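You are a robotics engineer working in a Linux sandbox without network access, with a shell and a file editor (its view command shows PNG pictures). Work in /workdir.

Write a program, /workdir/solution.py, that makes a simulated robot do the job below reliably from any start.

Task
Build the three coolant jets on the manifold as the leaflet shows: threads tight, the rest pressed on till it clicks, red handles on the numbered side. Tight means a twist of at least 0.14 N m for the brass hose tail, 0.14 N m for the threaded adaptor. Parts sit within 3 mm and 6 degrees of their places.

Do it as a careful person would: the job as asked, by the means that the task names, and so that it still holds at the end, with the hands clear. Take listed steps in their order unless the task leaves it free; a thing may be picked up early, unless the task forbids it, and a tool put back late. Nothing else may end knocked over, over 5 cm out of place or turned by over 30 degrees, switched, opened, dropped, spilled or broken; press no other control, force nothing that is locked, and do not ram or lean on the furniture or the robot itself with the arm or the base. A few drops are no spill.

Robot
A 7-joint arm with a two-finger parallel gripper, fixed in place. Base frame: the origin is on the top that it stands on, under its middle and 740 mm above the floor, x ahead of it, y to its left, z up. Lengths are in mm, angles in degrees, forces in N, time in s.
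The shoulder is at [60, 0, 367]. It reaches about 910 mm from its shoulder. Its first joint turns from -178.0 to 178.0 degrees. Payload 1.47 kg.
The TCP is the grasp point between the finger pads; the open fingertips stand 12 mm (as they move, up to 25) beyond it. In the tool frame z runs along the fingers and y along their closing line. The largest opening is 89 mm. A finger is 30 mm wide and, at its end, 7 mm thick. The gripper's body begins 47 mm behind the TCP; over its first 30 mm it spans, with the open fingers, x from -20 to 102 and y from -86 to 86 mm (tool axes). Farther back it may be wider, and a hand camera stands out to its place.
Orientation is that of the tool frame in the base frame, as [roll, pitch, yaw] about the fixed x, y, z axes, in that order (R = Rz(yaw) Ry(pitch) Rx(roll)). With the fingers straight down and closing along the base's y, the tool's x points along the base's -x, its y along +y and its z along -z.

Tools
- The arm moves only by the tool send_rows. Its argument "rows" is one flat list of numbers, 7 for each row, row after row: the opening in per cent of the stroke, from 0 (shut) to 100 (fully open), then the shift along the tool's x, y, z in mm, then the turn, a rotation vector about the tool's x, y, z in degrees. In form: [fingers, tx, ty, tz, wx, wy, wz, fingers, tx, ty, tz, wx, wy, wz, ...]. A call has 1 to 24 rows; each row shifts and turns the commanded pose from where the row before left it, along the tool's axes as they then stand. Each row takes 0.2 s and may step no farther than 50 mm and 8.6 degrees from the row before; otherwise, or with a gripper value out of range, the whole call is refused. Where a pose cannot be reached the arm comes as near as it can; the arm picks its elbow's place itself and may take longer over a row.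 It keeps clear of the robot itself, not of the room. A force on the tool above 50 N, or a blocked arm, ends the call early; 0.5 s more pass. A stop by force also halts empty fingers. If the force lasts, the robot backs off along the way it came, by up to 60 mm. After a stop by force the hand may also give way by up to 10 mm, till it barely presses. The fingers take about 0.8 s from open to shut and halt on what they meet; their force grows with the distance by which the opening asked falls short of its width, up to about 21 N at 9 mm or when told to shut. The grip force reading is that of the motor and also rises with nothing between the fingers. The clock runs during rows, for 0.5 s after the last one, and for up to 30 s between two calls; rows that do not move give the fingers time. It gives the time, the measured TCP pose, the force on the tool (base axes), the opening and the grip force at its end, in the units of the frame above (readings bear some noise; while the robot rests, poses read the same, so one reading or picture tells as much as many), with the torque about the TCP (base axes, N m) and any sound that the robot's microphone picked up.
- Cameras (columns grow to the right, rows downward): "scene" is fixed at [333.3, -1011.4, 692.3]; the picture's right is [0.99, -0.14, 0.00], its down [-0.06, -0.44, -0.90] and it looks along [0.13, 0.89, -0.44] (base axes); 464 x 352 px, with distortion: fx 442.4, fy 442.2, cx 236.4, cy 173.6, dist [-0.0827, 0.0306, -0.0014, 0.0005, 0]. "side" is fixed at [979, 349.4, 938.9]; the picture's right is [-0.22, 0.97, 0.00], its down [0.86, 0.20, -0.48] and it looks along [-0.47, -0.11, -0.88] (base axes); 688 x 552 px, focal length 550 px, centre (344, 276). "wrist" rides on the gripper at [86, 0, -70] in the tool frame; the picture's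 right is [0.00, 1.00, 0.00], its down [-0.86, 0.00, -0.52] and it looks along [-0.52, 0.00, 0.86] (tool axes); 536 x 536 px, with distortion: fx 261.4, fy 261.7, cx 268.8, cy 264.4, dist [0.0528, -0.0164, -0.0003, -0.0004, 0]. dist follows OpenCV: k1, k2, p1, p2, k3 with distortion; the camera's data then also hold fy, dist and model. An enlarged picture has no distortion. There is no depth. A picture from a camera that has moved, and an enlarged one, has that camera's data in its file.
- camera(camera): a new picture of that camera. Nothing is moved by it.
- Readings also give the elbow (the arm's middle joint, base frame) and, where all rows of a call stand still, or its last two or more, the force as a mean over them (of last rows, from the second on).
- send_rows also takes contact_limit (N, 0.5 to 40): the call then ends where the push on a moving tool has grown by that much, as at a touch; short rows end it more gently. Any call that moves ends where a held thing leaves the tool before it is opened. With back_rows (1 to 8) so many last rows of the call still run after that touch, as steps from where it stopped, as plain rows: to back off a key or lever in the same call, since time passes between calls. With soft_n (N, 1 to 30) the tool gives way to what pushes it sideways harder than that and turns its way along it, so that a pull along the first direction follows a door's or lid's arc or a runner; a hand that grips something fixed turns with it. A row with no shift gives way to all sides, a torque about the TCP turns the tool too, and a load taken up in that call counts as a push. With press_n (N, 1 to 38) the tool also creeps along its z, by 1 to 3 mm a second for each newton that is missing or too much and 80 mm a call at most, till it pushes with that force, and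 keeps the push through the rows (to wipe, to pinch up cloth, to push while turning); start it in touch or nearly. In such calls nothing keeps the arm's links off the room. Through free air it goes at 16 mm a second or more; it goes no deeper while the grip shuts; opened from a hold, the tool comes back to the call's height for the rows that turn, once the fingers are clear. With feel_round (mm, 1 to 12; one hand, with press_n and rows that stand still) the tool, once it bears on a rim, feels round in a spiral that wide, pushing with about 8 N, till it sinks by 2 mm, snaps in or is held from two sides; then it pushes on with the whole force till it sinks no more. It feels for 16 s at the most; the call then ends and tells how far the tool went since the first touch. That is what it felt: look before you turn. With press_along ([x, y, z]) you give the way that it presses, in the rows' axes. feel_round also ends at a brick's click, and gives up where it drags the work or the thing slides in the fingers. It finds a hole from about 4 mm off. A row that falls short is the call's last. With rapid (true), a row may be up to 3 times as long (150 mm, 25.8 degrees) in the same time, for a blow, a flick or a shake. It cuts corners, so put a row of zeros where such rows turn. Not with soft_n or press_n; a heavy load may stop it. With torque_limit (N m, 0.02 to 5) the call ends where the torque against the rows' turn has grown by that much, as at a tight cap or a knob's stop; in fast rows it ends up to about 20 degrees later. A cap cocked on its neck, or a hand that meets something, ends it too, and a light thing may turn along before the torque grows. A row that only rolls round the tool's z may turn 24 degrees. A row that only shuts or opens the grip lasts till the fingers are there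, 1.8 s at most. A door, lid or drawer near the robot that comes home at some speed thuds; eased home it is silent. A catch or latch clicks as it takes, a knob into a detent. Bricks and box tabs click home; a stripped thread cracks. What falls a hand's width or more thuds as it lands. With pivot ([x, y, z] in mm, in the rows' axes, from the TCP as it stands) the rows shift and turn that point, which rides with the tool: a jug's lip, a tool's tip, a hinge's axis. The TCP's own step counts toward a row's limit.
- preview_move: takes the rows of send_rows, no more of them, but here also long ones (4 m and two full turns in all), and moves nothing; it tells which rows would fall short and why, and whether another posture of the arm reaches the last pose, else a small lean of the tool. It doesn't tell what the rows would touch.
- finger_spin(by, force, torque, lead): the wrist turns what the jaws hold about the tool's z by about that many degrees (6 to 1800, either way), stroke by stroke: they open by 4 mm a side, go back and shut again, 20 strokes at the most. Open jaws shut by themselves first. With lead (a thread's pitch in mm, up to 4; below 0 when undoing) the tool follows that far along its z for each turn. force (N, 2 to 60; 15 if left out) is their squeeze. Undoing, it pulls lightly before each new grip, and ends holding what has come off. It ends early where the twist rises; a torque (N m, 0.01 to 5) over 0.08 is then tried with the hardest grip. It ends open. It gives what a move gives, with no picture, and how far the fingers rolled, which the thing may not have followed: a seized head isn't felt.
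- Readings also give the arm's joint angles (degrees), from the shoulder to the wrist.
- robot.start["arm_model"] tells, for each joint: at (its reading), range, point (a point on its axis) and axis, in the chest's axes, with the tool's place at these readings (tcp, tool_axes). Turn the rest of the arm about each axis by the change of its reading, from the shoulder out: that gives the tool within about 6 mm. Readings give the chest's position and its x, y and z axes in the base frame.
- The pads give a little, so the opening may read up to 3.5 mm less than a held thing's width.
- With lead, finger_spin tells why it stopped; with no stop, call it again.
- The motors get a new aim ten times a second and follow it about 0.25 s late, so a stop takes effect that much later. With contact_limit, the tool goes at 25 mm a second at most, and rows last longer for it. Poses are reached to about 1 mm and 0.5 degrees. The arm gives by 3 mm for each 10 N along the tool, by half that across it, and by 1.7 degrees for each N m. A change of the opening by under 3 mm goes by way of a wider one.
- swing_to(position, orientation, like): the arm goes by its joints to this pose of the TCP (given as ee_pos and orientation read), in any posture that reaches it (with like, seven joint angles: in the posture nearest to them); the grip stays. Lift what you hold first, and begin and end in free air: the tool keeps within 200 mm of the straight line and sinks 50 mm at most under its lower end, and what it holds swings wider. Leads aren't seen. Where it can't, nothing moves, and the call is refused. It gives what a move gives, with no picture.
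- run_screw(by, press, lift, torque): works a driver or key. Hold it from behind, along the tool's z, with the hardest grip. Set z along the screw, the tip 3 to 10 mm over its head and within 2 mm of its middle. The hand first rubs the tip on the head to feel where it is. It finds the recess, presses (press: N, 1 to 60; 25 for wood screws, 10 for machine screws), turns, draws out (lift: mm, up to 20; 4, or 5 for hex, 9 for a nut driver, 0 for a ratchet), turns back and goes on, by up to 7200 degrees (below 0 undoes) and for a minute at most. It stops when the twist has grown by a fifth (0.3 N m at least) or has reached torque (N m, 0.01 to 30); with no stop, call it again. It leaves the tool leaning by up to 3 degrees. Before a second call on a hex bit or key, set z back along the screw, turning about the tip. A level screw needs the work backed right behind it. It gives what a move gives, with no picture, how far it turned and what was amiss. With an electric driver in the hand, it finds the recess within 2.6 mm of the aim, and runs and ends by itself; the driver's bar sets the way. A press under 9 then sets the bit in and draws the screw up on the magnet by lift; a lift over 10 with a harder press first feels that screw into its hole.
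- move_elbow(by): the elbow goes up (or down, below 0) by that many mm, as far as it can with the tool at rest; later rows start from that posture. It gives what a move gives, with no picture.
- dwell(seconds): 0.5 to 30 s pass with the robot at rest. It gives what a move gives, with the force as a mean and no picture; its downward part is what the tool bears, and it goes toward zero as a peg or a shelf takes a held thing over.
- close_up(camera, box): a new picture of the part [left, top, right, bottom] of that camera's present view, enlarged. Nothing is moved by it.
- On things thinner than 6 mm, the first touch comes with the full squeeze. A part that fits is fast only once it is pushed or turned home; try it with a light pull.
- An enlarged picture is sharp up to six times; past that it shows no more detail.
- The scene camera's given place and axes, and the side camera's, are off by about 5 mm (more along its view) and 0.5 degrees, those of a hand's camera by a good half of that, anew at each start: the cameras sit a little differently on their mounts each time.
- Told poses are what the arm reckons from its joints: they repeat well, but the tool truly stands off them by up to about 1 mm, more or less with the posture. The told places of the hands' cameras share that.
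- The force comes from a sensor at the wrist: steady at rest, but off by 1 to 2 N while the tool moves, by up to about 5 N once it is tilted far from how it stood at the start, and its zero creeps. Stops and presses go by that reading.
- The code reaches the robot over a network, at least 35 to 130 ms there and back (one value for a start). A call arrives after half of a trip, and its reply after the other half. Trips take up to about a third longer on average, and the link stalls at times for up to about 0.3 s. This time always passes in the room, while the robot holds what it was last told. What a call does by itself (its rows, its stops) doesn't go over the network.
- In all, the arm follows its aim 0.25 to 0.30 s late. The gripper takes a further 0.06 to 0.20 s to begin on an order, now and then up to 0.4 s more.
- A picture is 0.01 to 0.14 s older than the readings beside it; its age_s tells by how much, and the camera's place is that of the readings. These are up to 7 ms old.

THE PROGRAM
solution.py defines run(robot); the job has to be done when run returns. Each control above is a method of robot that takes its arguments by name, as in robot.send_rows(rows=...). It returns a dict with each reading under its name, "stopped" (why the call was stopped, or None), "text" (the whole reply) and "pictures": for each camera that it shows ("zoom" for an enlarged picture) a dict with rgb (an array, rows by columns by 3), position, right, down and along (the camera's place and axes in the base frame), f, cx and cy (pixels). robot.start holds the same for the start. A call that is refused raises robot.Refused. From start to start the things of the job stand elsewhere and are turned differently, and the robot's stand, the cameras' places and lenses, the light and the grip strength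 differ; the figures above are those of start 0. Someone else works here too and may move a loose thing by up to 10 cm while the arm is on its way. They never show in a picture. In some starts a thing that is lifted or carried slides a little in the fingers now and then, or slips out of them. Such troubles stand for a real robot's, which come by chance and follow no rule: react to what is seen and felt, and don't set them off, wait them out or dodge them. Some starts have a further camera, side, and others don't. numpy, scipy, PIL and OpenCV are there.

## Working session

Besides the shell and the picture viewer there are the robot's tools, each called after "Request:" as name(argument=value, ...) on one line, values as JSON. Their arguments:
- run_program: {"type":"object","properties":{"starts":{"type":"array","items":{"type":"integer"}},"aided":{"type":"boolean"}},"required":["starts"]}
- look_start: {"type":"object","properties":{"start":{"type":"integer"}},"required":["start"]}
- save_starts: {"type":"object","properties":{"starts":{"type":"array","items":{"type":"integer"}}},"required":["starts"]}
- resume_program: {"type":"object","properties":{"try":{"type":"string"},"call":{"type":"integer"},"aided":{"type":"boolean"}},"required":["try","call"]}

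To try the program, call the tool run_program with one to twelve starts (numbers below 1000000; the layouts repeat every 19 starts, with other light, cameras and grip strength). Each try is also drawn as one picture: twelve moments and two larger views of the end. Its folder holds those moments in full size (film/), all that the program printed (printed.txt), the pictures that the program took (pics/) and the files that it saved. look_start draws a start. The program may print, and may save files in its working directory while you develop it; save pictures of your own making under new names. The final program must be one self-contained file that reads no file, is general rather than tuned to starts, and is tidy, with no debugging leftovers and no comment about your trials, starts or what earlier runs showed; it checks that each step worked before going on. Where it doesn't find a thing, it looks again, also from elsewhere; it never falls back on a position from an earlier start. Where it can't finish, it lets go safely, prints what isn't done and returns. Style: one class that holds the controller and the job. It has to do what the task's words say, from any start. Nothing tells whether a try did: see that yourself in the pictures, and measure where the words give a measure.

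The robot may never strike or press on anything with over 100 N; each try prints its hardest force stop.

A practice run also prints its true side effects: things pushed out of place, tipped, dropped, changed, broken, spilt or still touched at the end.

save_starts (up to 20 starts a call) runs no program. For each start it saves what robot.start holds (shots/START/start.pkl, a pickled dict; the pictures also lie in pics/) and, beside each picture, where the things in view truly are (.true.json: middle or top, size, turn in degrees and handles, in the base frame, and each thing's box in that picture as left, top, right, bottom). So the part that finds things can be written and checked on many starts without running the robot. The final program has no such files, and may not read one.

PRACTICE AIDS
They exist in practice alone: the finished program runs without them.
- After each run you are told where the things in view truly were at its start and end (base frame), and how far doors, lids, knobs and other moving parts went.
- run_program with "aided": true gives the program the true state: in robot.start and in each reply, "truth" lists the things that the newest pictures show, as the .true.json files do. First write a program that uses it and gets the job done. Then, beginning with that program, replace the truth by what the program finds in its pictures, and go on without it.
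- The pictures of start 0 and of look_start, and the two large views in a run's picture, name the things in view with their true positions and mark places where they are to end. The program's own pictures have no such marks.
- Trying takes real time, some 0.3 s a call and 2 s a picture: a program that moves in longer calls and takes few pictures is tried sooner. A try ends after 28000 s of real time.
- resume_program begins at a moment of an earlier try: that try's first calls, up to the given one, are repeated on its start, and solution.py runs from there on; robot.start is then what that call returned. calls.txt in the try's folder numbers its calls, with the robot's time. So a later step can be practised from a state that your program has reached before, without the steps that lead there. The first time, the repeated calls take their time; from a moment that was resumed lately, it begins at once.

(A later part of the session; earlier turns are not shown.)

```bash
cd /workdir/dev; cat src/70_job.py
```

```text
    # Picking up and putting down

    @staticmethod
    def in_world(held, view):
        return Record(form=held.form, foot=view.tcp + view.tool @ held.foot, axes=view.tool @ held.axes)

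    def grasps(self, part, dearest=np.inf):
        """Ways to take a part that keep the hand clear of all else, the best first."""
        solids, screens = self.obstacles(without=[part]), self.screens
        handle = solids_of(part)[1:] if part.form is VALVE and standing(part) else []
        out_of_reach = set()
        for grip in self.grips[part.form.name]:
            if grip.cost > dearest or standing(part) and abs(grip.tilt) > 54:
                continue
            gap = grip.width + 17 + 4 * threaded(part.form) + 10 * (part.form is VALVE and not standing(part))
            shut, spread = self.hand_points(grip.width), self.hand_points(gap)
            poses = np.array([pose for pose in grip_poses(part, grip) if lowest(shut, pose) > 1.3
                              and tuple(pose[3:].round()) not in out_of_reach]).reshape(-1, 5)
            if not len(poses):
                continue
            poses = poses[(distances(carried(spread, poses), solids).min(1) > 2.5)
                          & (distances(carried(shut, poses), handle).min(1, initial=9) > 2)]
            options = []
            for pose in poses:
                axes = tool_axes(pose)
                load = Record(form=part.form, foot=(part.foot - pose[:3]) @ axes, axes=axes.T @ part.axes)
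                if not grip.lays and lowest(shut, placing_pose(load, np.zeros(3), 0)) < 1.3:
                    continue
                for way in ways_in(pose, self.hand_points(gap, load)):
                    track = in_steps(np.array(way[::-1]), 15)
                    room = distances(carried(spread, np.vstack([pose, track])), solids).min()
                    if room > 2.5 and distances(carried(points_of(load), track[1:]), solids).min() > 2:
                        cost = (abs(wrap(self.bearing(pose) + 180 - pose[3])) / 60 - min(room, 9) / 2
                                + abs(wrap(pose[3] - self.pose[3])) / 90
                                + 5 * blocked(self.eye_at(way[0]), middle_of(part)[None], screens)[0]
                                + 12 * len(handle) * abs(load.axes[1, 1]))
                        options.append(Record(grip=grip, gap=gap, pose=pose, way=way, cost=cost))
                        break
            for option in sorted(options, key=lambda option: option.cost):
                if any(self.plain_joints(pose) is None for pose in option.way):
                    out_of_reach.add(tuple(option.pose[3:].round()))
                else:
                    yield option

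    def approach(self, part, planned=None):
        """Brings the open hand over a part, and gives the grasp that is to follow.

        Grasps with the hand as in a planned one come first, those that have failed last.
        """
        alike = (grasp for grasp in self.grasps(part, planned.grip.cost + 3 if planned else 0)
                 if (abs(wrap(grasp.pose - planned.pose))[3:] < [31, 13]).all())
        untried = (grasp for grasp in self.grasps(part) if not self.has_failed(grasp.pose))
        for grasp in chain(islice(alike, 3), islice(untried, 40), islice(self.grasps(part), 10 * bool(self.failed))):
            if abs(self.state["finger_gap"] - grasp.gap) > 3:
                self.set_gap(grasp.gap)
            if self.go(grasp.way[0], grasp.pose):
                return grasp
        self.misses += 1
        if self.misses > 1:
            self.shove(part)
        raise Setback(f"no way was found to take a {part.form.name}", part.foot)

    def has_failed(self, pose):
        return any((abs(wrap(pose - other)) < [20, 20, 20, 25, 12]).all() for other in self.failed)

    def shoves(self, part):
        """Ways to push a part toward open bench with the shut fingers, as first and last poses, the best first."""
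        solids, shut, middle = self.obstacles(without=[part]), self.hand_points(0), middle_of(part)
        ways, steps = level(heading(self.manifold.axes[:, 0]) + np.arange(0, 360, 15)), np.arange(0, 161, 10)
        paths = middle + ways[:, None] * steps[:, None]
        room = distances(paths.reshape(-1, 1, 3), solids, 45).min(1).reshape(paths.shape[:2])
        free = np.logical_and.accumulate(room > min(room[0, 0], 14) - 3, axis=1) & (steps >= 30)
        worth = room - steps / 15 - self.awkwardness(paths) - 2 * np.maximum(self.off_bench(paths), 0) - 1e3 * ~free
        for k in np.argsort(-worth.max(1))[:free.any(1).sum()]:
            slides = np.r_[ways[k], 0, 0] * np.arange(-55, steps[worth[k].argmax()], 5)[:, None]
            for below, tilt, by in product((7, 3, -2), (0, 15, -15, 30, -30, 42, -42), (90, -90, 0, 180)):
                pose = np.r_[middle, heading(ways[k]) + by, tilt]
                pose[:3] -= tool_axes(pose)[:, 2] * FINGERTIP
                track = raised(pose, max(middle[2] - below, 2.5) - lowest(shut, pose)) + slides
                touch = (distances(carried(shut, track[:12]), solids_of(part)).min(1) < 4).argmax()
                track = track[max(touch - 1, 0):]
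                track = track[np.logical_and.accumulate(distances(carried(shut, track), solids).min(1) > 2)]
                if touch and len(track) > 6:
                    ends = np.vstack([np.linspace(hover_over(end, shut), end, 7) for end in track[[0, -1]]])
                    if distances(carried(shut, ends), solids).min() > 2 and not self.has_failed(track[0]):
                        yield track[0], track[-1]

    def shove(self, part):
        """Pushes a part that offers no grasp out of its corner."""
        self.set_gap(0)
        for first, last in islice(self.shoves(part), 40):
            if self.plain_joints(last) is not None and self.go(hover_over(first, self.hand_points(0)), first):
                self.failed.append(first)
                self.reach(first, step=10, contact_limit=5)
                self.move(last, step=5, contact_limit=5)
                part.foot = part.foot + (self.tcp - first[:3]) * [1, 1, 0]
                self.move(np.r_[self.tcp - 3 * unit(last - first)[:3], last[3:]])
                break

    def pick(self, part):
        """Takes a loose part after a last look from close by; one that only shows from afar is taken as seen."""
        self.untwist()
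        grasp = self.approach(part)
        for _ in range(3):
            view = self.snap(middle_of(part), 60)
            self.notice(view)
            alike = [other for other in self.loose if other.form is part.form]
            found = min(alike, key=lambda other: length(middle_of(other) - middle_of(part)), default=None)
            if found is None or length(middle_of(found) - middle_of(part)) > 40:
                if len(self.failed) >= 3:
                    break
                self.failed.append(grasp.pose)
                raise Setback(f"a {part.form.name} is no longer where it was", part.foot)
            part, grasp = found, self.approach(found, grasp)
            if length(self.tcp - view.tcp) < 25 and (self.axes.T @ view.tool).trace() > 2.7:
                break
        self.failed.append(grasp.pose)
        self.reach(*grasp.way[1:], step=10, contact_limit=6)
        self.set_gap(0)
        if not self.holding or self.state["finger_gap"] > grasp.grip.width + 11:
            raise Setback(f"the fingers did not close on the {part.form.name}", part.foot)
        self.loose = [other for other in self.loose if other is not part]
        self.held = Record(form=part.form, foot=(part.foot - self.tcp) @ self.axes, axes=self.axes.T @ part.axes,
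                           width=self.state["finger_gap"], tilt=grasp.pose[4],
                           direct=grasp.grip.direct and standing(part))
        self.held.foot[1] -= middle_of(self.held)[1]
        self.reach(*grasp.way[-2::-1], step=20)
        self.failed, self.misses = [], 0

    def check_held(self, view):
        """Measures how the held part sits in the fingers; of fits nearly as good, the least moved one counts."""
        held, tool = self.held, view.tool
        told = self.in_world(held, view)
        middle, ray = middle_of(told), unit(middle_of(told) - view.eye)
        scale = scale_at(view, middle)
        turns = [tool[:, 1]] + [told.axes[:, 2]] * (held.form is VALVE)
        guesses = []
        for tilt in (0, 10, -10, 20, -20, 35, -35, 50, -50, 70, -70, 90, -90):
            for depth in (0, 5, 10, -5):
                axes = rotvec(tool[:, 1] * tilt) @ told.axes
                foot = middle + ray * depth - axes[:, 2] * held.form.height / 2
                shift, score = match(view, contour(view, held.form, foot, axes), 0.5 * scale, 12 * scale)
                guesses.append((score - abs(tilt) / 300, foot + view.axes[:, :2] @ shift / scale, axes))
        fits = [refine(view, held.form, foot, axes, tool.T, turns)
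                for _, foot, axes in sorted(guesses, key=lambda guess: -guess[0])[:4]]
        unslid = refine(view, held.form, told.foot, told.axes, np.eye(3)[:2], turns)
        unslid = refine(view, held.form, unslid.foot, unslid.axes, tool.T, turns, reaches=(0.7, 0.5, 0.5))

        def doubt(fit):
            turned = length(fit.axes[:, 2] - told.axes[:, 2])
            return 0.12 * turned * (1 + turned)

        best = max(fits + [unslid], key=lambda fit: fit.score + 0.04 * (fit is unslid)
                   - 0.015 * length(middle_of(fit) - middle) - doubt(fit))
        if held.form is VALVE:
            turn_handle(view, best)
            turns = [tool[:, 1], best.axes[:, 2]]
            best = refine(view, VALVE, best.foot, best.axes, tool.T, turns, reaches=(1.2, 0.7, 0.5))
        if best.score > 0.35 + doubt(best):
            held.foot, held.axes = (best.foot - view.tcp) @ tool, tool.T @ best.axes
        return best.score

    def let_go(self):
        """Opens the fingers, and gives the part as they left it."""
        part = self.in_world(self.held, Record(tcp=self.tcp, tool=self.axes))
        gap, self.held = self.held.width + 16, None
        self.set_gap(gap)
        return part

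    def off_bench(self, places):
        """How far places lie outside the area that is known to be bench."""
        return (places[..., :2] @ self.bench[:, :2].T + self.bench[:, 2]).max(-1)

    def awkwardness(self, places):
        """A cost for places that lie toward the bench's front edge or the arm's own column."""
        return (np.maximum(-self.on_manifold(places)[..., 1] - 60, 0) + np.maximum(340 - self.radius(places), 0)) / 4

    def free_places(self):
        """Places on the bench, between the things that stood on it, where a part is easy to take; the best first."""
        cells = np.stack(np.meshgrid(np.arange(-400, 401, 15), np.arange(-175, 201, 15), 0), -1).reshape(-1, 3)
        cells = cells @ self.manifold.axes.T + self.manifold.foot
        cells = cells[(self.off_bench(cells) < -5) & (self.radius(cells) > 270) & (self.radius(cells) < 660)]
        room = distances(cells[:, None] + UP * np.array([[3], [30], [70]]), self.obstacles(), 70).min(1)
        room = np.minimum(room, np.min([length((cells - port.place)[:, :2]) for port in self.ports], 0) - 55)
        cost = length((cells - self.tcp)[:, :2]) / 15 + self.awkwardness(cells) - room
        for place in self.used_places:
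            cost += np.maximum(80 - length(cells - place), 0)
        return cells[room > 28][np.argsort(cost[room > 28])]

    def raised_places(self):
        """Free places between the holes of the strip and the block, where a far tilted hand clears other parts."""
        places = np.array([thing.foot + thing.axes @ [(first[0] + second[0]) / 2, 0, first[1]]
                           for thing in filter(None, (self.strip, self.manifold))
                           for first, second in zip(thing.form.rings, thing.form.rings[1:])])
        return places[distances(places[:, None] + UP * np.array([[22], [45]]), self.obstacles()).min(1) > 20]

    def left_at(self, pose):
        """How the held part comes to rest when it is let go at a pose."""
        part = self.in_world(self.held, Record(tcp=pose[:3], tool=tool_axes(pose)))
        if part.axes[2, 2] > 0.7:
            part.foot[2], part.axes = self.ground(part.foot, 5), turn(2, heading(part.axes[:, 0]))
        return part

    def handy(self, part, strictly):
        """Whether a part can be taken; strictly: for mounting if it stands, for standing it up if it lies."""
        grasp = next(self.grasps(part), None)
        if grasp is None or abs(wrap(self.bearing(part.foot) + 180 - grasp.pose[3])) > 140:
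            return False
        if not strictly:
            return True
        room = arm_room(arm_balls(self.model, self.plain_joints(grasp.pose))[None], self.obstacles()).min()
        return room > 2 * ARM_ROOM and (grasp.grip.direct if standing(part) else not grasp.grip.lays)

    def carry_to_free_place(self):
        """Brings the held part over a place from which it can be taken in a better grip; gives place and yaw."""
        places, turns = self.free_places(), np.array(sorted(range(-165, 166, 15), key=abs))
        for tried, step, least, strictly in ((places[:150:3], 30, 8, True), (self.raised_places(), 15, 6, True),
                                             (places[1::2], 15, 5, False)):
            for place in tried:
                for yaw in self.bearing(place) + 180 + turns[turns % step == 0]:
                    pose, hover, room = self.landing(place, yaw)
                    if room < least or self.plain_joints(pose) is None:
                        continue
                    left = self.left_at(pose)
                    if (standing(left) or not place[2]) and self.handy(left, strictly) and self.go(hover, pose):
                        return place, yaw
        raise Setback(f"no free place was found for a {self.held.form.name}")

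    def put_down(self):
        """Sets the held part down on the bench."""
        place, yaw = self.carry_to_free_place()
        view = self.snap(place + UP * 45, 75, fingers=False)
        self.check_held(view)
        self.notice(self.masked(view))
        pose, hover, room = self.landing(place, yaw)
        if room < 3 or not self.go(hover, pose):
            raise Setback("the place chosen for a part does not suit")
        self.reach(raised(pose, 5), step=15)
        self.move(raised(pose, -0.5), step=1.0, contact_limit=3)
        self.loose.append(self.left_at(self.pose))
        self.used_places.append(place)
        self.let_go()
        self.reach(hover, step=15)

    def landing(self, foot, yaw, without=()):
        """The pose that sets the held part on a place, the pose over it, and the open hand's room to its sides."""
        pose, shut = placing_pose(self.held, foot, yaw), self.hand_points(self.held.width, self.held)
        pose[2] += max(0.0, foot[2] + 1.2 - lowest(self.hand_points(self.held.width), pose))
        hover = hover_over(pose, shut)
        clouds = carried(self.hand_points(self.held.width + 16), np.linspace(hover, pose, 6))
< truncated lines 252-272 >
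...with a part of this shape in a grip fit for mounting it; tells whether there was one."""
        for _ in range(8):
            if self.held and not (self.held.form is form and self.held.direct):
                self.put_down()
            if self.held:
                return True
            part = self.in_the_way(port, form)
            if part and part.form is not form:
                self.pick(part)
                continue
            if not any(other.form is form for other in self.loose):
                self.search(port.place)
            alike = [other for other in self.loose if other.form is form]
            if not alike:
                return False
            self.pick(part or min(alike, key=lambda other: length((other.foot - port.place)[:2])))
        raise Setback(f"no {form.name} could be taken in a grip fit for mounting")

    def mounting_yaws(self):
        along = heading(self.manifold.axes[:, 0])
        if self.held.form is VALVE:
            return [along - heading(tool_axes(placing_pose(self.held, np.zeros(3), 0)) @ self.held.axes[:, 0])]
        if threaded(self.held.form):
            return self.spinning_yaw(self.manifold.foot) + np.array([0, -30, 30, -60, 60, -90, -120, -150])
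        return along + np.array([90, -90, 60, 120, -60, -120, 0, 180])

    def spinning_yaw(self, place):
        """The yaw from which the wrist's strokes swing evenly about the middle of its range."""
        return self.bearing(place) + 180 + SPIN_STROKE / 2

    def carry_over(self, port, seat, height):
        """Brings the held part so high over its seat, if need be from a fresh posture; gives the hand's yaw."""
        for afresh in (False, True):
            if afresh:
                self.take_posture(self.bearing(seat))
            for yaw in self.mounting_yaws():
                pose, _, room = self.landing(seat, yaw, port.parts)
                if room > 1 and self.go(raised(pose, height), pose):
                    return yaw
        self.held.direct = False
        raise Setback(f"the {self.held.form.name} can't be brought to its place in this grip")

    def mount_on(self, port):
        """Sets the held part into its port or presses it onto its jet, and lets go of it."""
        form, seat = self.held.form, self.seat(port, len(port.parts))
        depth = THREAD_DEPTH if threaded(form) else SNAP_DEPTH
        yaw = self.carry_over(port, seat, depth + 26)
        view = self.snap(seat + UP * (depth + 14 + form.height / 2), 50, fingers=False)
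        self.check_held(view)
        under = port.parts[-1] if port.parts else Record(form=PORT, foot=port.place, axes=np.eye(3))
        fit = refine(view, under.form, under.foot, under.axes, np.eye(3)[:2], [])
        if fit.score > 0.45 and length(fit.foot - under.foot) < 4:
            seat = seat + fit.foot - under.foot
        pose = placing_pose(self.held, seat, self.mounting_yaws()[0] if form is VALVE else yaw)
        if abs(pose[4]) > 15:
            self.held.direct = False
            raise Setback(f"the {form.name} has turned in the fingers")
        self.reach(raised(pose, depth + 3), step=12, within=0.8)
        if threaded(form):
            self.set_in(pose)
        fast = not threaded(form) and self.push(pose[:3], 20)
        part = self.let_go()
        part.fast, part.turned = fast, 0.0
        port.parts.append(part)
        self.reach(raised(self.pose, form.height - form.grip + CLEARANCE), step=15)

    def set_in(self, seated):
        """Lowers a threaded part into its port till it rests on the thread."""
        resting = raised(seated, THREAD_DEPTH - THREAD_FREE)
        self.move(raised(resting, -1), step=1.5, contact_limit=4)
        if self.tcp[2] > resting[2] + 2.5:
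            self.send(self.still(4), press_n=8, feel_round=4)
        if self.tcp[2] > resting[2] + 2.5:
            self.held.direct = False
            raise Setback(f"the {self.held.form.name} did not go into its port")

    def push(self, home, hardest):
        """Pushes down toward a place till a part clicks; tells whether one did.

        A jet comes apart when it is bent, so the hand gives way to what it feels from the side.
        """
        before, slack = len(self.sounds), self.force
        for _ in range(40):
            felt = self.force - slack
            if self.sounds[before:] or felt[2] > hardest or self.tcp[2] < home[2] - 6:
                break
            sideways = 0.5 * felt + 0.4 * (home - self.tcp)
            down = (2.0 if felt[2] < 1.2 else 1.3) * np.clip(1.6 - 0.5 * length(felt[:2]), 0, 1)
            self.nudge(np.r_[sideways[:2], -down])
        self.nudge(self.tcp - 0.7 * UP - self.commanded[0])
        return self.sounds[before:][-1:] == ["snap"]

    def hover_above(self, part, turned):
        """Brings the open hand right over a part on the manifold, turned by about so much."""
        place = part.foot + UP * (part.form.height + CLEARANCE + FINGERTIP)
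        if turned or length(self.tcp - place) > 15:
            yaws = self.pose[3] + turned + np.array([0, -140, 40, -40, 100, -100, 180])
            if not any(self.go(np.r_[place, yaw, 0]) for yaw in yaws):
                raise Setback(f"no way was found to the {part.form.name} on the manifold")

    def check_top(self, part, seat):
        """Measures the pose of the part that went on last, if need be from a second side; tells whether it is there."""
        turns = [UP] if threaded(part.form) else np.eye(3)[:2 + bool(part.form.symmetry)]
        for turned in (0, 70):
            self.hover_above(part, turned)
            view = self.snap(middle_of(part), 40)
            fits = []
            for rise in (0, 4, 8, 11):
                fit = fit_standing(view, part.form, seat + UP * rise, 3)
                for _ in range(2):
                    fit = refine(view, part.form, fit.foot, fit.axes, np.eye(3), turns)
                fits.append(fit)
            fit = max(fits, key=lambda fit: fit.score)
            if judge(view, fit) > 0.45:
                joint = fit.foot + fit.axes[:, 2] * JOINT
                ray = joint - view.eye
                part.foot = fit.foot - ray * ((joint - seat)[:2] @ ray[:2]) / (ray[:2] @ ray[:2])
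                part.axes = fit.axes
                return True
        return False

    def close_in(self, part, gap, yaw):
        """Lowers the open fingers round a part on the manifold, at about this yaw; gives the height they left."""
        grip, height = self.grips[part.form.name][0], self.tcp[2]
        poses = grip_poses(part, grip)
        poses = poses[np.argsort(abs(wrap(poses[:, 3] - yaw)))][:3]
        if abs(wrap(poses[0, 3] - self.pose[3])) > 45:
            self.untwist()
        self.set_gap(gap)
        for pose in poses:
            pose[4] = np.degrees(np.arcsin(part.axes[:, 2] @ level(pose[3])))
            pose[:3] = part.foot - tool_axes(pose) @ grip.foot
            pose[:3] += tool_axes(pose)[:, 1] * (tool_axes(pose)[:, 1] @ (middle_of(part) - pose[:3]))
            if self.go(np.r_[pose[:2], height, pose[3:]], pose):
                self.reach(pose, step=10, contact_limit=6)
                return height
        raise Setback(f"no way was found to the {part.form.name} on the manifold")

    def tighten(self, part):
        """Screws a part in, quickly at first; tells whether the twist at the wrist rose to what is tight."""
        height = self.close_in(part, 38, self.spinning_yaw(part.foot))
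        spread, slack = self.opening, self.state["ft_torque"][2]
        self.opening = 0.0

        def turning(by, step):
            return [[0, 0, 0, THREAD_LEAD * step / 360, 0, 0, step]] * round(by / step)

        back = [[spread, 0, 0, 0, 0, 0, 0]] + [[spread, 0, 0, 0, 0, 0, -24]] * round(SPIN_STROKE / 24)
        for _ in range(12):
            step = 24 if part.turned + SPIN_STROKE < THREAD_TURN - 90 else 4
            if self.send(self.still() + turning(SPIN_STROKE, step) + back, torque_limit=0.08):
                break
            part.turned += SPIN_STROKE
        for _ in range(16):
            tight = self.state["ft_torque"][2] - slack > TIGHT
            if tight or self.send(turning(2.5, 2.5)):
                break
        self.set_gap(38)
        self.commanded = self.tcp, self.axes
        self.reach(np.r_[self.tcp[:2], height, self.pose[3], 0], step=15)
        return tight

    def press_top(self, part, rise):
        """Presses a perched part home with the shut fingers; tells whether it clicked."""
        above = self.pose
        touch = np.r_[part.foot + UP * (part.form.height + FINGERTIP), above[3], 0]
        self.set_gap(0)
        self.reach(raised(touch, 3), within=0.8)
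        clicked = self.push(touch[:3] - UP * rise, 35)
        self.reach(raised(touch, 12))
        self.set_gap(42)
        self.reach(above)
        return clicked

    def twist(self, valve, askew):
        """Turns a valve on its ball by so much."""
        height = self.close_in(valve, 42, heading(valve.axes[:, 0]) + 90)
        self.set_gap(0)
        self.move(self.pose + [0, 0, 0, askew, 0], step=2)
        self.set_gap(42)
        self.reach(np.r_[self.tcp[:2], height, self.pose[3], 0], step=15)

    def secure(self, port):
        """Checks the part that went on last, and works till it is fast and rightly turned; tells whether it is."""
        part, seat = port.parts[-1], self.seat(port, len(port.parts) - 1)
        for attempt in range(6):
            part.fast = part.fast and self.sounds[-1:] != ["pop"]
            if not self.check_top(part, seat):
                if not part.fast:
                    port.parts.pop()
                    raise Setback(f"the {part.form.name} did not stay in its place", port.place)
                part.foot = seat
            rise = part.foot[2] - seat[2]
            askew = wrap(heading(self.manifold.axes[:, 0]) - heading(part.axes[:, 0])) * (part.form is VALVE)
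            if threaded(part.form) and not (part.fast and rise < 2):
                part.fast = self.tighten(part)
            elif not part.fast:
                part.fast = self.press_top(part, rise)
            elif abs(askew) > (3.5 if attempt < 3 else 6):
                self.twist(part, askew)
            else:
                upright = lean_of(part) < 7
                part.foot, part.axes = seat, turn(2, heading(part.axes[:, 0]))
                return upright
        return False

    def stands(self, top):
        """Whether the uppermost part of a jet shows in its place, from one side or another."""
        for by in (0, 80, -80):
            yaws = self.bearing(top.foot) + 180 + by + np.array([0, -30, 30])
            view = self.look(top.foot + UP * top.form.height, 60, 200, yaws)
            if view and judge(view, fit_standing(view, top.form, top.foot, 4)) > 0.45:
                return True
        return False

    def intact(self):
        """Whether the jets still stand; they are looked at once a joint has been heard to come apart."""
        if "pop" in self.sounds:
            self.fallen = [number for number, port in enumerate(self.ports)
                           if len(port.parts) > 1 and not self.stands(port.parts[-1])]
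            self.sounds.clear()
        return not self.fallen

    def recover(self, port, form, place):
        """After a setback: backs away upward, and looks for what may have moved or fallen."""
        fell_in_place = False
        if self.held and not self.holding:
            part, self.held = self.in_world(self.held, Record(tcp=self.tcp, tool=self.axes)), None
            fell_in_place = part.form is form and length((part.foot - port.place)[:2]) < 12
            self.call("dwell", seconds=2)
        if self.holding and not (self.held or self.opening):
            self.set_gap(self.state["finger_gap"] + 16)
        rise = TRAVEL_FLOOR - lowest(self.hand_points(self.state["finger_gap"], self.held), self.pose)
        self.move(raised(self.pose, max(rise, 30)), step=15, contact_limit=10)
        if not self.held:
            self.set_gap(45)
        if fell_in_place:
            part.foot, part.fast, part.turned = self.seat(port, len(port.parts)), False, 0.0
            port.parts.append(part)
        elif self.held:
            self.take_posture(self.bearing(self.manifold.foot))
        else:
            self.look_around(place)

    def look_around(self, place):
        """Looks at the bench round a place, and farther if a part is still lacking."""
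        self.untwist()
        view = self.look(place * [1, 1, 0] + UP * (self.ground(place, 15) + 15), 150, 330)
        if view:
            self.notice(view)
        else:
            self.take_posture(self.bearing(self.manifold.foot))
        self.search(place)

    def add(self, port, form):
        """Adds one part to a port or its jet; tells whether it is fast there."""
        count, trouble, self.used_places = len(port.parts) + 1, None, []
        for _ in range(16):
            try:
                if trouble:
                    self.recover(port, form, trouble[1] if len(trouble) > 1 else self.tcp)
                if len(port.parts) < count:
                    if not (self.fetch(port, form) and self.intact()):
                        return False
                    self.mount_on(port)
                fast = self.secure(port)
                return self.intact() and fast
            except Setback as setback:
                trouble = setback.args
                print(f"Trying again, as {trouble[0]}.")
        return False

    def withdraw(self):
        """Sets down whatever the fingers still hold, and takes the hand well clear of the work."""
        for attempt in range(4):
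            try:
                if self.held and self.holding:
                    if attempt:
                        self.take_posture(self.bearing(self.manifold.foot))
                    self.put_down()
                self.held = None
                self.set_gap(45)
                self.move(raised(self.pose, 30), step=15, contact_limit=10)
                self.go(raised(self.pose, 70))
                return
            except Setback as setback:
                print(f"The hand is not clear yet, as {setback.args[0]}.")

    def build(self):
        """Does the job step by step; gives what is left undone, if anything."""
        if not self.survey():
            return "everything, as the manifold was not found"
        for form, numbers in STEPS:
            for number in numbers:
                added = self.add(self.ports[number], form)
                if self.fallen:
                    return f"the jet at port {self.fallen[0]}, which has come apart, and the steps still to come"
                if not added:
                    return f"the {form.name} at port {number or 'IN'}, and all that follows"
        return None

    def run(self):
        undone = self.build()
        self.withdraw()
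        print(f"Not done: {undone}." if undone else "The three jets are built.")
```

```bash
cd /workdir/dev; cat src/30_vision.py; cat t_s.py; cat tl.py; cat t_crop.py; sed -n 1,60p t_b.py
```

```text
# Pictures

def make_view(picture):
    axes = np.array([picture["right"], picture["down"], picture["along"]], float).T
    return Record(rgb=np.asarray(picture["rgb"]), eye=np.array(picture["position"], float), axes=axes,
                  focal=np.array([picture["f"], picture.get("fy", picture["f"])], float),
                  centre=np.array([picture["cx"], picture["cy"]], float), dist=picture.get("dist"),
                  free=None, cache={})


def project(view, points):
    local = (points - view.eye) @ view.axes
    flat = local[..., :2] / np.maximum(local[..., 2:], 1e-3)
    if view.dist is not None:
        k1, k2, p1, p2 = view.dist[:4]
        x, y = np.moveaxis(np.clip(flat, -1.8, 1.8), -1, 0)
        r2 = x * x + y * y
        gain = 1 + k1 * r2 + k2 * r2 * r2
        flat = np.stack([x * gain + 2 * p1 * x * y + p2 * (r2 + 2 * x * x),
                         y * gain + 2 * p2 * x * y + p1 * (r2 + 2 * y * y)], -1)
    return np.clip(flat * view.focal + view.centre, -2e4, 2e4)


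def on_plane(view, pixels, z):
    """Where these pixels of an undistorted view meet the level plane at height z."""
    flat = (np.asarray(pixels, float) - view.centre) / view.focal
    rays = np.concatenate([flat, np.ones_like(flat[..., :1])], -1) @ view.axes.T
    return view.eye + rays * ((z - view.eye[2]) / np.minimum(rays[..., 2:], -0.02))


def scale_at(view, point):
    """Pixels per mm."""
    return view.focal[0] / max((point - view.eye) @ view.axes[:, 2], 1.0)


def sample(image, pixels):
    grid = pixels.astype(np.float32).reshape(len(pixels), -1, 2)
    values = cv2.remap(image, grid[..., 0], grid[..., 1], cv2.INTER_LINEAR)
    return values.reshape(pixels.shape[:-1] + image.shape[2:])


def in_sight(view, pixels):
    free = np.ones(view.rgb.shape[:2], np.float32) if view.free is None else view.free
    return sample(free, pixels) > 0.99


def tone(rgb):
    return np.log(rgb.astype(np.float32) + 12)


def greenness(rgb):
    tones = tone(rgb)
    return tones[..., 1] - 0.7 * tones[..., 0] - 0.3 * tones[..., 2]


def gradients(view, blur):
    """Colour gradients, and a field of doubled edge directions that saturates above the grain."""
    blur = float(np.clip(round(blur * 2) / 2, 0.7, 4))
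    if blur not in view.cache:
        smooth = cv2.GaussianBlur(tone(view.rgb), (0, 0), blur)
        gx, gy = cv2.Sobel(smooth, -1, 1, 0), cv2.Sobel(smooth, -1, 0, 1)
        xx, yy, xy = (gx * gx).sum(2), (gy * gy).sum(2), (gx * gy).sum(2)
        floor = 8 * np.median(xx + yy) + 0.004 / blur ** 2
        field = np.dstack([xx - yy, 2 * xy]) / (xx + yy + floor)[..., None]
        if view.free is not None:
            field *= view.free[..., None]
        view.cache[blur] = Record(gx=gx, gy=gy, floor=floor, field=field.astype(np.float32))
    return view.cache[blur]


def contour(view, form, foot, axes, spacing=1.2):
    """A shape's edges in a view: own points, pixels, normals, and weights that add up to 1."""
    points, tangents = outline(form, (view.eye - foot) @ axes, spacing)
    pixels = project(view, points @ axes.T + foot)
    along = project(view, (points + 0.1 * tangents) @ axes.T + foot) - pixels
    normals = unit(along)[:, ::-1] * [1, -1]
    return Record(points=points, pixels=pixels, normals=normals, weights=length(along) / length(along).sum(),
                  doubled=np.c_[normals[:, 0] ** 2 - normals[:, 1] ** 2, 2 * normals.prod(1)])


def match(view, edges, blur, reach):
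    """The shift in pixels at which a contour lies best on the picture's edges, and its score."""
    field = gradients(view, blur).field
    step = max(1.0, blur * 0.8)
    offsets = np.arange(-int(reach / step), int(reach / step) + 1) * step
    shifts = np.stack(np.meshgrid(offsets, offsets), -1).reshape(-1, 2)
    shifts = shifts[length(shifts) <= reach + 1e-6]
    values = sample(field, shifts[:, None] + edges.pixels)
    scores = values.reshape(len(shifts), -1) @ (edges.doubled * edges.weights[:, None]).ravel().astype(np.float32)
    return shifts[scores.argmax()], float(scores.max())


def agreement(view, edges, blur):
    """How well the unhidden part of a contour lies on edges (at most 1)."""
    weights = edges.weights * in_sight(view, edges.pixels)
    values = (sample(gradients(view, blur).field, edges.pixels) * edges.doubled).sum(1)
    return float(values @ weights / max(weights.sum(), 0.6))


def nearest_edges(view, edges, blur, reach):
    """For each contour point the picture's edge next to it, and a weight for how clear that is."""
    grads = gradients(view, blur)
    offsets = np.linspace(-reach, reach, 25)
    pixels = edges.pixels[:, None] + offsets[:, None] * edges.normals[:, None]
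    across = length(sample(grads.gx, pixels) * edges.normals[:, None, :1]
                    + sample(grads.gy, pixels) * edges.normals[:, None, 1:])
    peaks = (across[:, 1:-1] >= across[:, :-2]) & (across[:, 1:-1] > across[:, 2:])
    merit = peaks * np.sqrt(across[:, 1:-1]) * np.exp(-(offsets[1:-1] / reach) ** 2 * 1.5)
    best, rows = merit.argmax(1) + 1, np.arange(len(pixels))
    before, top, after = (across[rows, best + k] for k in (-1, 0, 1))
    fine = np.clip(0.5 * (after - before) / np.maximum(2 * top - before - after, 1e-6), -0.5, 0.5)
    found = pixels[rows, best] + (fine * (offsets[1] - offsets[0]))[:, None] * edges.normals
    clear = np.clip((sample(grads.field, found) * edges.doubled).sum(1), 0, 1)
    return found, clear * edges.weights * peaks.any(1) * in_sight(view, found)


def refine(view, form, foot, axes, shifts, turns, spacing=1.2, reaches=(2.0, 1.2, 0.7, 0.5)):
    """Draws a pose onto the picture's edges, free to shift along and turn about the given directions."""
    pivot = UP * getattr(form, "height", 0) / 2
    scale = scale_at(view, foot + axes @ pivot)
    blur = 0.2 * scale
    shifts, turns = np.reshape(shifts, (-1, 3)), np.reshape(turns, (-1, 3))
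    for reach in reaches:
        edges = contour(view, form, foot, axes, spacing)
        reach = max(reach * scale, 1.5 + reach)
        found, weights = nearest_edges(view, edges, blur, reach)
        middle = foot + axes @ pivot
        arms = (edges.points - pivot) @ axes.T
        moves = [np.tile(way, (len(arms), 1)) for way in shifts] + [np.cross(way, arms) / 12 for way in turns]
        slopes = np.stack([((project(view, middle + arms + 0.1 * move) - edges.pixels) * edges.normals).sum(1)
                           for move in moves], 1) * 10
        errors = ((found - edges.pixels) * edges.normals).sum(1)
        change = np.zeros(len(moves))
        for width in (0.6, 0.4, 0.25, 0.25):
            robust = weights / (1 + ((errors - slopes @ change) / (width * reach)) ** 2)
            normal = slopes.T @ (slopes * robust[:, None]) + np.eye(len(moves)) * 1e-4 * scale ** 2
            change = np.linalg.solve(normal, slopes.T @ (robust * errors))
        axes = rotvec(np.degrees(change[len(shifts):] @ turns / 12)) @ axes
        foot = middle + change[:len(shifts)] @ shifts - axes @ pivot
    score = agreement(view, contour(view, form, foot, axes, spacing), blur)
    return Record(form=form, foot=foot, axes=axes, score=score)


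def seek(view, form, poses, reach, spacing=1.5, grain=0.5, keep=1):
    """Slides each pose over the level plane to where it matches best; gives the best few."""
    results = []
    for foot, axes in poses:
        middle = foot + axes[:, 2] * getattr(form, "height", 0) / 2
        scale = scale_at(view, middle)
        shift, score = match(view, contour(view, form, foot, axes, spacing), grain * scale, reach * scale)
        moved = on_plane(view, project(view, middle) + shift, middle[2]) - middle
        results.append(Record(form=form, foot=foot + moved, axes=axes, score=score))
    return sorted(results, key=lambda fit: -fit.score)[:keep]


def green_bars(view, shoulder):
    """Places within reach where a view shows a green bar like the manifold's plate: (score, middle, yaw)."""
    cell = 4.0
    steps = np.arange(-210, 210) * cell
    grid = np.dstack([*np.meshgrid(steps + shoulder[0], steps + shoulder[1]), np.full((420, 420), PLATE_TOP)])
    pixels = project(view, grid)
    seen = in_sight(view, pixels) & (unit(grid - view.eye) @ view.axes[:, 2] > 0.5)
    if seen.sum() < 100:
        return []
    green = sample(greenness(view.rgb), pixels)
    green = np.clip(cv2.GaussianBlur((green - np.median(green[seen])) * seen, (0, 0), 1), 0, 0.25)
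    window = np.dstack(np.meshgrid(np.arange(-50, 51), np.arange(-50, 51))) * cell
    yaws = np.arange(0, 180, 5.0)
    scores = []
    for yaw in yaws:
        along, across = np.moveaxis(window @ turn(2, yaw)[:2, :2], -1, 0)
        masks = [(abs(along - at) < 52) & (abs(across) < 32) for at in (-104, 0, 104)]
        masks.append((abs(along) < 195) & (abs(across) < 80) & ((abs(across) > 48) | (abs(along) > 170)))
        *thirds, around = [cv2.filter2D(green, -1, (mask / mask.sum()).astype(np.float32)) for mask in masks]
        scores.append((np.min(thirds, 0) + np.mean(thirds, 0)) / 2 - around)
    best = np.max(scores, 0) * (abs(length(grid[..., :2] - shoulder[:2]) - 460) < 260)
    bars = []
    for _ in range(2):
        i, j = np.unravel_index(best.argmax(), best.shape)
        bars.append((float(best[i, j]), grid[i, j] * [1, 1, 0], yaws[np.argmax([s[i, j] for s in scores])]))
        best[length(grid - grid[i, j]) < 160] = 0
    return bars

# per view: errors of the map after that view against the truth
from t_b import *
np.set_printoptions(precision=0,suppress=True,linewidth=200)
run=sys.argv[1]; T={}
for n in range(1,int(sys.argv[2])+1):
    d=load('/workdir/runs/%s/v%03d.pkl'%(run,n))
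    for t in d.truth or []:
        if t['name'] in FORMS: T[(t['name'],tuple(t['centre']))]=t
last=None
for n in range(7,int(sys.argv[2])+1):
    d=load('/workdir/runs/%s/v%03d.pkl'%(run,n)); out=[]
    for p in d.loose: p.form=FORMS[p.form]
    for (name,c),t in T.items():
        if not any(p.form.name==name and length(middle_of(p)-c)<10 for p in d.loose): out.append('-%s%s'%(name[-10:],np.array(c)))
    for p in d.loose:
        if not any(p.form.name==name and length(middle_of(p)-c)<10 for name,c in T): out.append('+%s%s s%.2f l%.0f'%(p.form.name[-10:],middle_of(p),p.score,lean_of(p)))
    if out!=last: print('after v%d'%(n-1),out if len(out)<7 else len(out))
    last=out
import sys; sys.path.insert(0,'/workdir/dev')
from core import *
import pickle,time,glob
from mont import mont
np.set_printoptions(precision=2,suppress=True,linewidth=200)
def load(f):
    d=Record(**pickle.load(open(f,'rb'))); d.view.free=d.view.free.astype(np.float32); return d
def base(view): return (255*(view.rgb[...,::-1]/255.)**.7*(.6+.4*view.free[...,None])).astype(np.uint8).copy()
def draw(view,fit,im=None,col=(0,255,255),sp=None):
    im=base(view) if im is None else im
    for q in contour(view,fit.form,fit.foot,fit.axes,sp or (2 if len(fit.form.profile) else 6)).pixels: cv2.circle(im,tuple((q*16).astype(int)),12,col,-1,cv2.LINE_AA,4)
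    return im
from t_b import *
np.set_printoptions(precision=2,suppress=True,linewidth=200)
cases=[('046_start405',8,(381,-21,23)),('046_start405',12,(137,-143,25)),('046_start405',18,(217,-144,26)),('046_start405',31,(119,-213,26)),
('046_start407',11,(606,307,12)),('046_start407',14,(381,-128,26)),('046_start407',18,(606,307,12)),('046_start408',12,(450,-381,25)),('046_start408',17,(296,-220,29)),
('046_start310',8,(381,-21,23)),('046_start310',12,(466,-150,18)),('046_start310',12,(381,-21,23)),('046_start310',14,(271,-12,18)),('046_start406',12,(276,611,18))]
ims=[]
for run,n,c in cases:
    d=load('/workdir/runs/%s/v%03d.pkl'%(run,n)); v=d.view; c=np.array(c,float); p=project(v,c); s=scale_at(v,c)
    k=300/(110*s); im=cv2.warpAffine(v.rgb,np.array([[k,0,150-k*p[0]],[0,k,150-k*p[1]]]),(300,300),flags=cv2.INTER_CUBIC)[...,::-1].copy()
    cv2.putText(im,'%s v%d %.1fpx/mm %.0f'%(run[-3:],n,s,np.degrees(np.arccos(-unit(c-v.eye)[2]))),(3,15),0,.5,(0,255,0),1); ims.append(im)
mont(ims,5,300)
from tl import *
FORMS={f.name:f for f in (TAIL,ADAPTOR,VALVE,GREY,GREEN,NOZZLE)}
def true_things(truth):
    out=[]
    for t in truth:
        f=FORMS.get(t['name'])
        if f is None: continue
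        ax=turn(2,t['yaw']); c=np.array(t['centre'],float)
        if t['tilt']>20: out.append(Record(form=f,foot=c,axes=None,c=c)); continue
        foot=np.r_[c[:2],t['foot_top_z'][0]]
        if f is VALVE: foot=foot+ax[:,1]*3.5
        out.append(Record(form=f,foot=foot,axes=ax,c=foot+UP*f.height/2))
    return out
if __name__=='__main__':
    S={}; B=[]
    for f in sorted(glob.glob('/workdir/runs/011_*/v00[1-9].pkl')):
        d=load(f); v=d.view
        if f[-5] in '1234': continue
        sp,b=busy_spots(v,scale_at(v,d.target),1-v.free)
        for t in true_things(d.truth):
            if t.axes is None: continue
            p=project(v,t.c)
            if p.min()<25 or p.max()>510: continue
            sh=shades(v,t)
            if sh: S.setdefault(t.form.name,[]).append(sh)
            k=length(sp-p).argmin(); B.append((b[k],length(sp[k]-p)/scale_at(v,t.c),len(sp),t.form.name,f[-20:]))
    for k,a in S.items(): print(k,len(a),np.percentile(a,[0,5,50,95,100],axis=0).T.round(2).tolist())
    B.sort(); print(*[(round(float(a),3),round(float(b),1),*c) for a,b,*c in B[:6]],sep='\n'); print(np.percentile([b[1] for b in B],[50,90,99,100]),np.percentile([b[2] for b in B],[50,90,100]))
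```

```bash
cd /workdir/dev; cat wrap.py; cat sol_dev.py; ls /workdir/runs | tr '\n' ' ' | head -c 3000; echo; ls /workdir/runs/*/v*.pkl | wc -l; df -h /workdir | tail -1; cat t_v.py
```

```text
import sys,pickle,time,os
sys.path.insert(0,'/workdir/dev')
import core
from core import *
LOG=open('log.txt','a')
def log(*a): print(*a,file=LOG,flush=True)
core.print=lambda *a: (log('>>>',*a),print(*a) if not str(a[0]).startswith('Trying') else None)
np.set_printoptions(precision=1,suppress=True,linewidth=200)
def slim(t): return None if t is None else Record(**{k:(v.name if k=='form' else v) for k,v in vars(t).items() if k not in('view','fit')})
def lean(ax): return round(float(np.degrees(np.arccos(min(1,ax[2,2])))),1)
T0=time.time()
FORMS={f.name:f for f in (TAIL,ADAPTOR,VALVE,GREY,GREEN,NOZZLE)}; FORMS.update(m=MANIFOLD,s=STRIP,l=LEAFLET)
class Dev(JetBuilder):
    nview=0; ncall=0; truth=None; verbose=False
    def call(s,control,**k):
        j0=s.joints; r=super().call(control,**k); s.ncall+=1
        if control in('finger_spin','swing_to'): log('   ',control,j0.round(),'->',s.joints.round(),s.state['elbow'],'t',s.state['time'])
        if r.get('truth') and r['pictures']: s.truth=r['truth']
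        if control=='preview_move' and 'would fall short' in r['text']: log('   preview:',r['text'][:160].replace('\n','|'))
        extra=[l[:120].replace('; the commanded pose is now the measured one','') for l in r['text'].split('\n') if l and not l.startswith(('time','ee_pos','orient','ft_','finger_gap','gripper_f','joint','elbow','chest','mean force','stops so far','force, mean','hardest press'))]
        st=[l for l in r['text'].split('\n') if l.startswith('stops so far')]
        if st and st!=getattr(s,'stops',None): s.stops=st; extra+=['STOP '+st[0]]
        extra=['TOUCH' if 'changed by as much' in l else l for l in extra]
        if 'ee_pos' in r and (extra or 'press_n' in k): log('   #%d'%s.ncall,control[:6],r.get('ee_pos'),r.get('ft_force'),r.get('finger_gap'),extra)
        return r
    def move(s,*poses,**k):
        P=np.array([s.pose,*poses]); P[1:,3]-=360*round((P[1,3]-P[0,3])/360); j0=s.joints
        tr=follow(s.model,j0,in_steps(P,25,10),slack=9)
        r=super().move(*poses,**k)
        B=arm_balls(s.model,s.joints); room=arm_room(B[None],s.obstacles()).min()
        if tr and not r:
            e=length(arm_balls(s.model,tr[-1])-B)
            if e[6:].max()>9 or room<12: log('   arm #%d err wrist %.0f fore %.0f elbow %.0f room %.0f'%(s.ncall,e[-3:].max(),e[6],e[0],room),'z %.0f'%B[:,2].min(),j0.round(),'->',s.joints.round(),'pred',tr[-1].round())
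        return r
    def stands(s,top):
        r=super().stands(top); log(' stands',top.form.name,r,'v%d'%s.nview); return r
    def snap(s,target,half,fingers=True):
        v=super().snap(target,half,fingers); s.nview+=1; v.n=s.nview
        pickle.dump(dict(view=Record(**{**vars(v),'free':v.free.astype(np.uint8)}),truth=s.truth,target=target,half=half,manifold=s.manifold,call=s.ncall,mount=s.mount,error=s.mount_error,held=slim(s.held),gap=s.state['finger_gap'],loose=[slim(p) for p in s.loose],built=[[slim(p) for p in q.parts] for q in s.ports]),open('v%03d.pkl'%s.nview,'wb'))
        return v
    def err(s,p):
        if not s.truth: return ''
        c=middle_of(p)-(p.axes[:,1]*3.5 if p.form is VALVE else 0)
        t=min((t for t in s.truth if t['name']==p.form.name),key=lambda t:length(t['centre']-c),default=None)
        return '' if t is None else 'err %s yaw %.0f/%s tilt %s/%s'%(c-t['centre'],heading(p.axes[:,0]),t['yaw'],lean(p.axes),t['tilt'])
    def find_fixtures(s):
        ok=super().find_fixtures(); m=s.manifold
        if ok: log('man',m.foot,heading(m.axes[:,0]).round(2),s.mount_error.round(2).tolist(),'strip',s.strip and round(s.strip.score,2),'leaflet',s.leaflet and round(s.leaflet.score,2)); pickle.dump((m,s.strip,s.leaflet,s.mount_error),open('fix.pkl','wb'))
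        return ok
    def search(s,near):
        n=s.nview; super().search(near); log('search v%d..%d loose %d lacking %s'%(n+1,s.nview,len(s.loose),[f.name for f in s.lacking()]))
    def add(s,port,form):
        n=[p is port for p in s.ports].index(True); s.save()
        log('==',form.name,n,'#%d t=%.0f real=%.0f'%(s.ncall,s.state['time'],time.time()-T0)); return super().add(port,form)
    def approach(s,part,*a):
        g=super().approach(part,*a); s.last=(g,part); return g
    def pick(s,part):
        super().pick(part); g,p=s.last
        log(' pick v%d #%d'%(s.nview,s.ncall),p.foot,round(getattr(p,'score',0),2),s.err(p),'| pose',g.pose[3:],'gt',g.grip.tilt,'direct' if s.held.direct else 'RELAY','gap',s.held.width,'foot',s.held.foot)
    def shove(s,part):
        a=middle_of(part); r=super().shove(part); log(' shove #%d'%s.ncall,s.on_manifold(a),'->',s.on_manifold(middle_of(part)),'pose',s.pose); return r
    def check_held(s,view):
        f=s.held.foot.copy(); sc=super().check_held(view)
        log(' held v%d %.2f'%(view.n,sc),'moved',s.held.foot-f,'J',s.joints.round().astype(int).tolist(),s.err(s.in_world(s.held,view))); return sc
    def put_down(s,**k):
        super().put_down(**k); log(' put #%d'%s.ncall,s.loose[-1].foot)
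    def check_top(s,p,seat):
        r=super().check_top(p,seat)
        log(' top v%d #%d'%(s.nview,s.ncall),r and (p.foot-seat,s.err(p))); return r
    def tighten(s,part):
        t=s.state['time']; r=super().tighten(part); log('  tighten',r,part.turned,s.state['ft_torque'],'%.0fs'%(s.state['time']-t)); return r
    def nudge(s,shift):
        super().nudge(shift)
        if s.verbose: log('      n',shift,s.tcp,s.force,(np.array(s.state['ft_torque'])*100).round())
        s.peak=np.maximum(s.peak,[length(s.force[:2]-s.slack[:2]),s.force[2]-s.slack[2]]); s.steps+=1
    peak=np.zeros(2); slack=np.zeros(3); steps=0
    def push(s,home,hardest):
        s.peak=np.zeros(2); s.slack=s.force; s.steps=0; r=super().push(home,hardest); log('  push',r,s.steps,'peak',s.peak,'at',s.tcp-home,'left',s.force-s.slack); return r
    def save(s):
        class P(pickle.Pickler):
            def persistent_id(_,o):
                if isinstance(o,Record):
                    if hasattr(o,'cache') and o is not s.lens: return 'view'
                    return next((k for k,f in FORMS.items() if f is o),None)
        d={k:v for k,v in vars(s).items() if k not in('robot','grips','skins','state','last')}
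        P(open('ck%03d.pkl'%s.ncall,'wb')).dump(d)
def resumed(robot,run,call):
    class U(pickle.Unpickler):
        def persistent_load(_,k): return FORMS.get(k)
    s=Dev.__new__(Dev); vars(s).update(U(open('/workdir/runs/%s/ck%03d.pkl'%(run,call),'rb')).load())
    s.sounds=[]; s.fallen=[]; s.used_places=[]; s.failed=[]; s.misses=0; s.robot=robot; s.state=robot.start; s.skins={}; s.grips={f.name:grips_of(f) for f,_ in STEPS}
    if 'ee_pos' not in s.state: s.call('dwell',seconds=.5)
    return s
def go_on(s):
    for k,(form,numbers) in enumerate(STEPS):
        for n in numbers:
            if len(s.ports[n].parts)<max(k,1) and not s.add(s.ports[n],form): log('FAILED'); return
import sys
sys.path.insert(0,'/workdir/dev')
from wrap import *
def run(robot):
    s=Dev(robot); t=time.time()
    s.run()
    log('real',time.time()-t,'sim',s.state['time'])
002_start0 003_start8 004_start0 005_start0 006_start0 007_start0 008_start0 009_start0 010_start0 010_start13 011_start20 011_start21 011_start23 011_start26 011_start27 011_start30 011_start31 011_start32 011_start34 011_start36 012_start0 013_start0 014_start0 014_start27 015_start27 016_start38 016_start49 016_start50 016_start51 017_start50 018_start50 019_start50 020_start60 021_start65 022_start65 023_start65 024_start65 025_start65 026_start96 027_start96 028_start96 029_start100 029_start101 029_start97 029_start99 030_start101 030_start102 030_start104 030_start97 031_start103 031_start105 031_start106 031_start107 031_start108 031_start97 031_start98 031_start99 032_start109 032_start110 032_start111 032_start112 032_start113 032_start114 032_start115 032_start119 032_start120 032_start122 032_start126 032_start127 033_start200 033_start201 033_start202 033_start203 033_start204 033_start205 033_start206 033_start207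 033_start208 033_start209 033_start210 033_start211 034_start202 035_start119 036_start202 037_start201 037_start202 037_start203 037_start207 037_start211 037_start215 037_start217 037_start218 038_start207 039_start207 040_start207 041_start300 041_start301 041_start302 041_start303 041_start304 041_start305 041_start306 041_start307 041_start308 041_start309 041_start310 041_start311 042_start0 043_start303 044_start303 045_start303 046_start300 046_start303 046_start310 046_start400 046_start401 046_start402 046_start403 046_start404 046_start405 046_start406 046_start407 046_start408 
4799
/dev/vda        252G   11G   71G  13% /
# show views with known loose (cyan), truth centres (red) : t_v.py run n n n
from t_b import *
run=sys.argv[1]; ims=[]
for n in map(int,sys.argv[2:]):
    d=load('/workdir/runs/%s/v%03d.pkl'%(run,n)); v=d.view; im=base(v)
    for p in d.loose:
        p.form=FORMS[p.form]
        if (p.foot-v.eye)@v.axes[:,2]>30 and in_sight(v,project(v,middle_of(p))[None])[0]: draw(v,p,im,(255,255,0),4)
    for t in d.truth or []:
        if t['name'] in FORMS: cv2.circle(im,tuple(project(v,np.array(t['centre'],float)).astype(int).tolist()),3,(0,0,255),-1)
    cv2.putText(im,'v%d #%d'%(n,d.call),(5,20),0,.7,(0,255,0),2); ims.append(im)
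    y=heading(v.tool[:,1])-90; print(n,'tcp',v.tcp,'yaw %.0f tilt %.0f'%(y,np.degrees(np.arctan2(-v.tool[:,2]@level(y),-v.tool[2,2]))),'target',d.target,'gap',d.gap)
mont(ims,min(len(ims),4 if len(ims)>6 else 3),400 if len(ims)>6 else 480)
```

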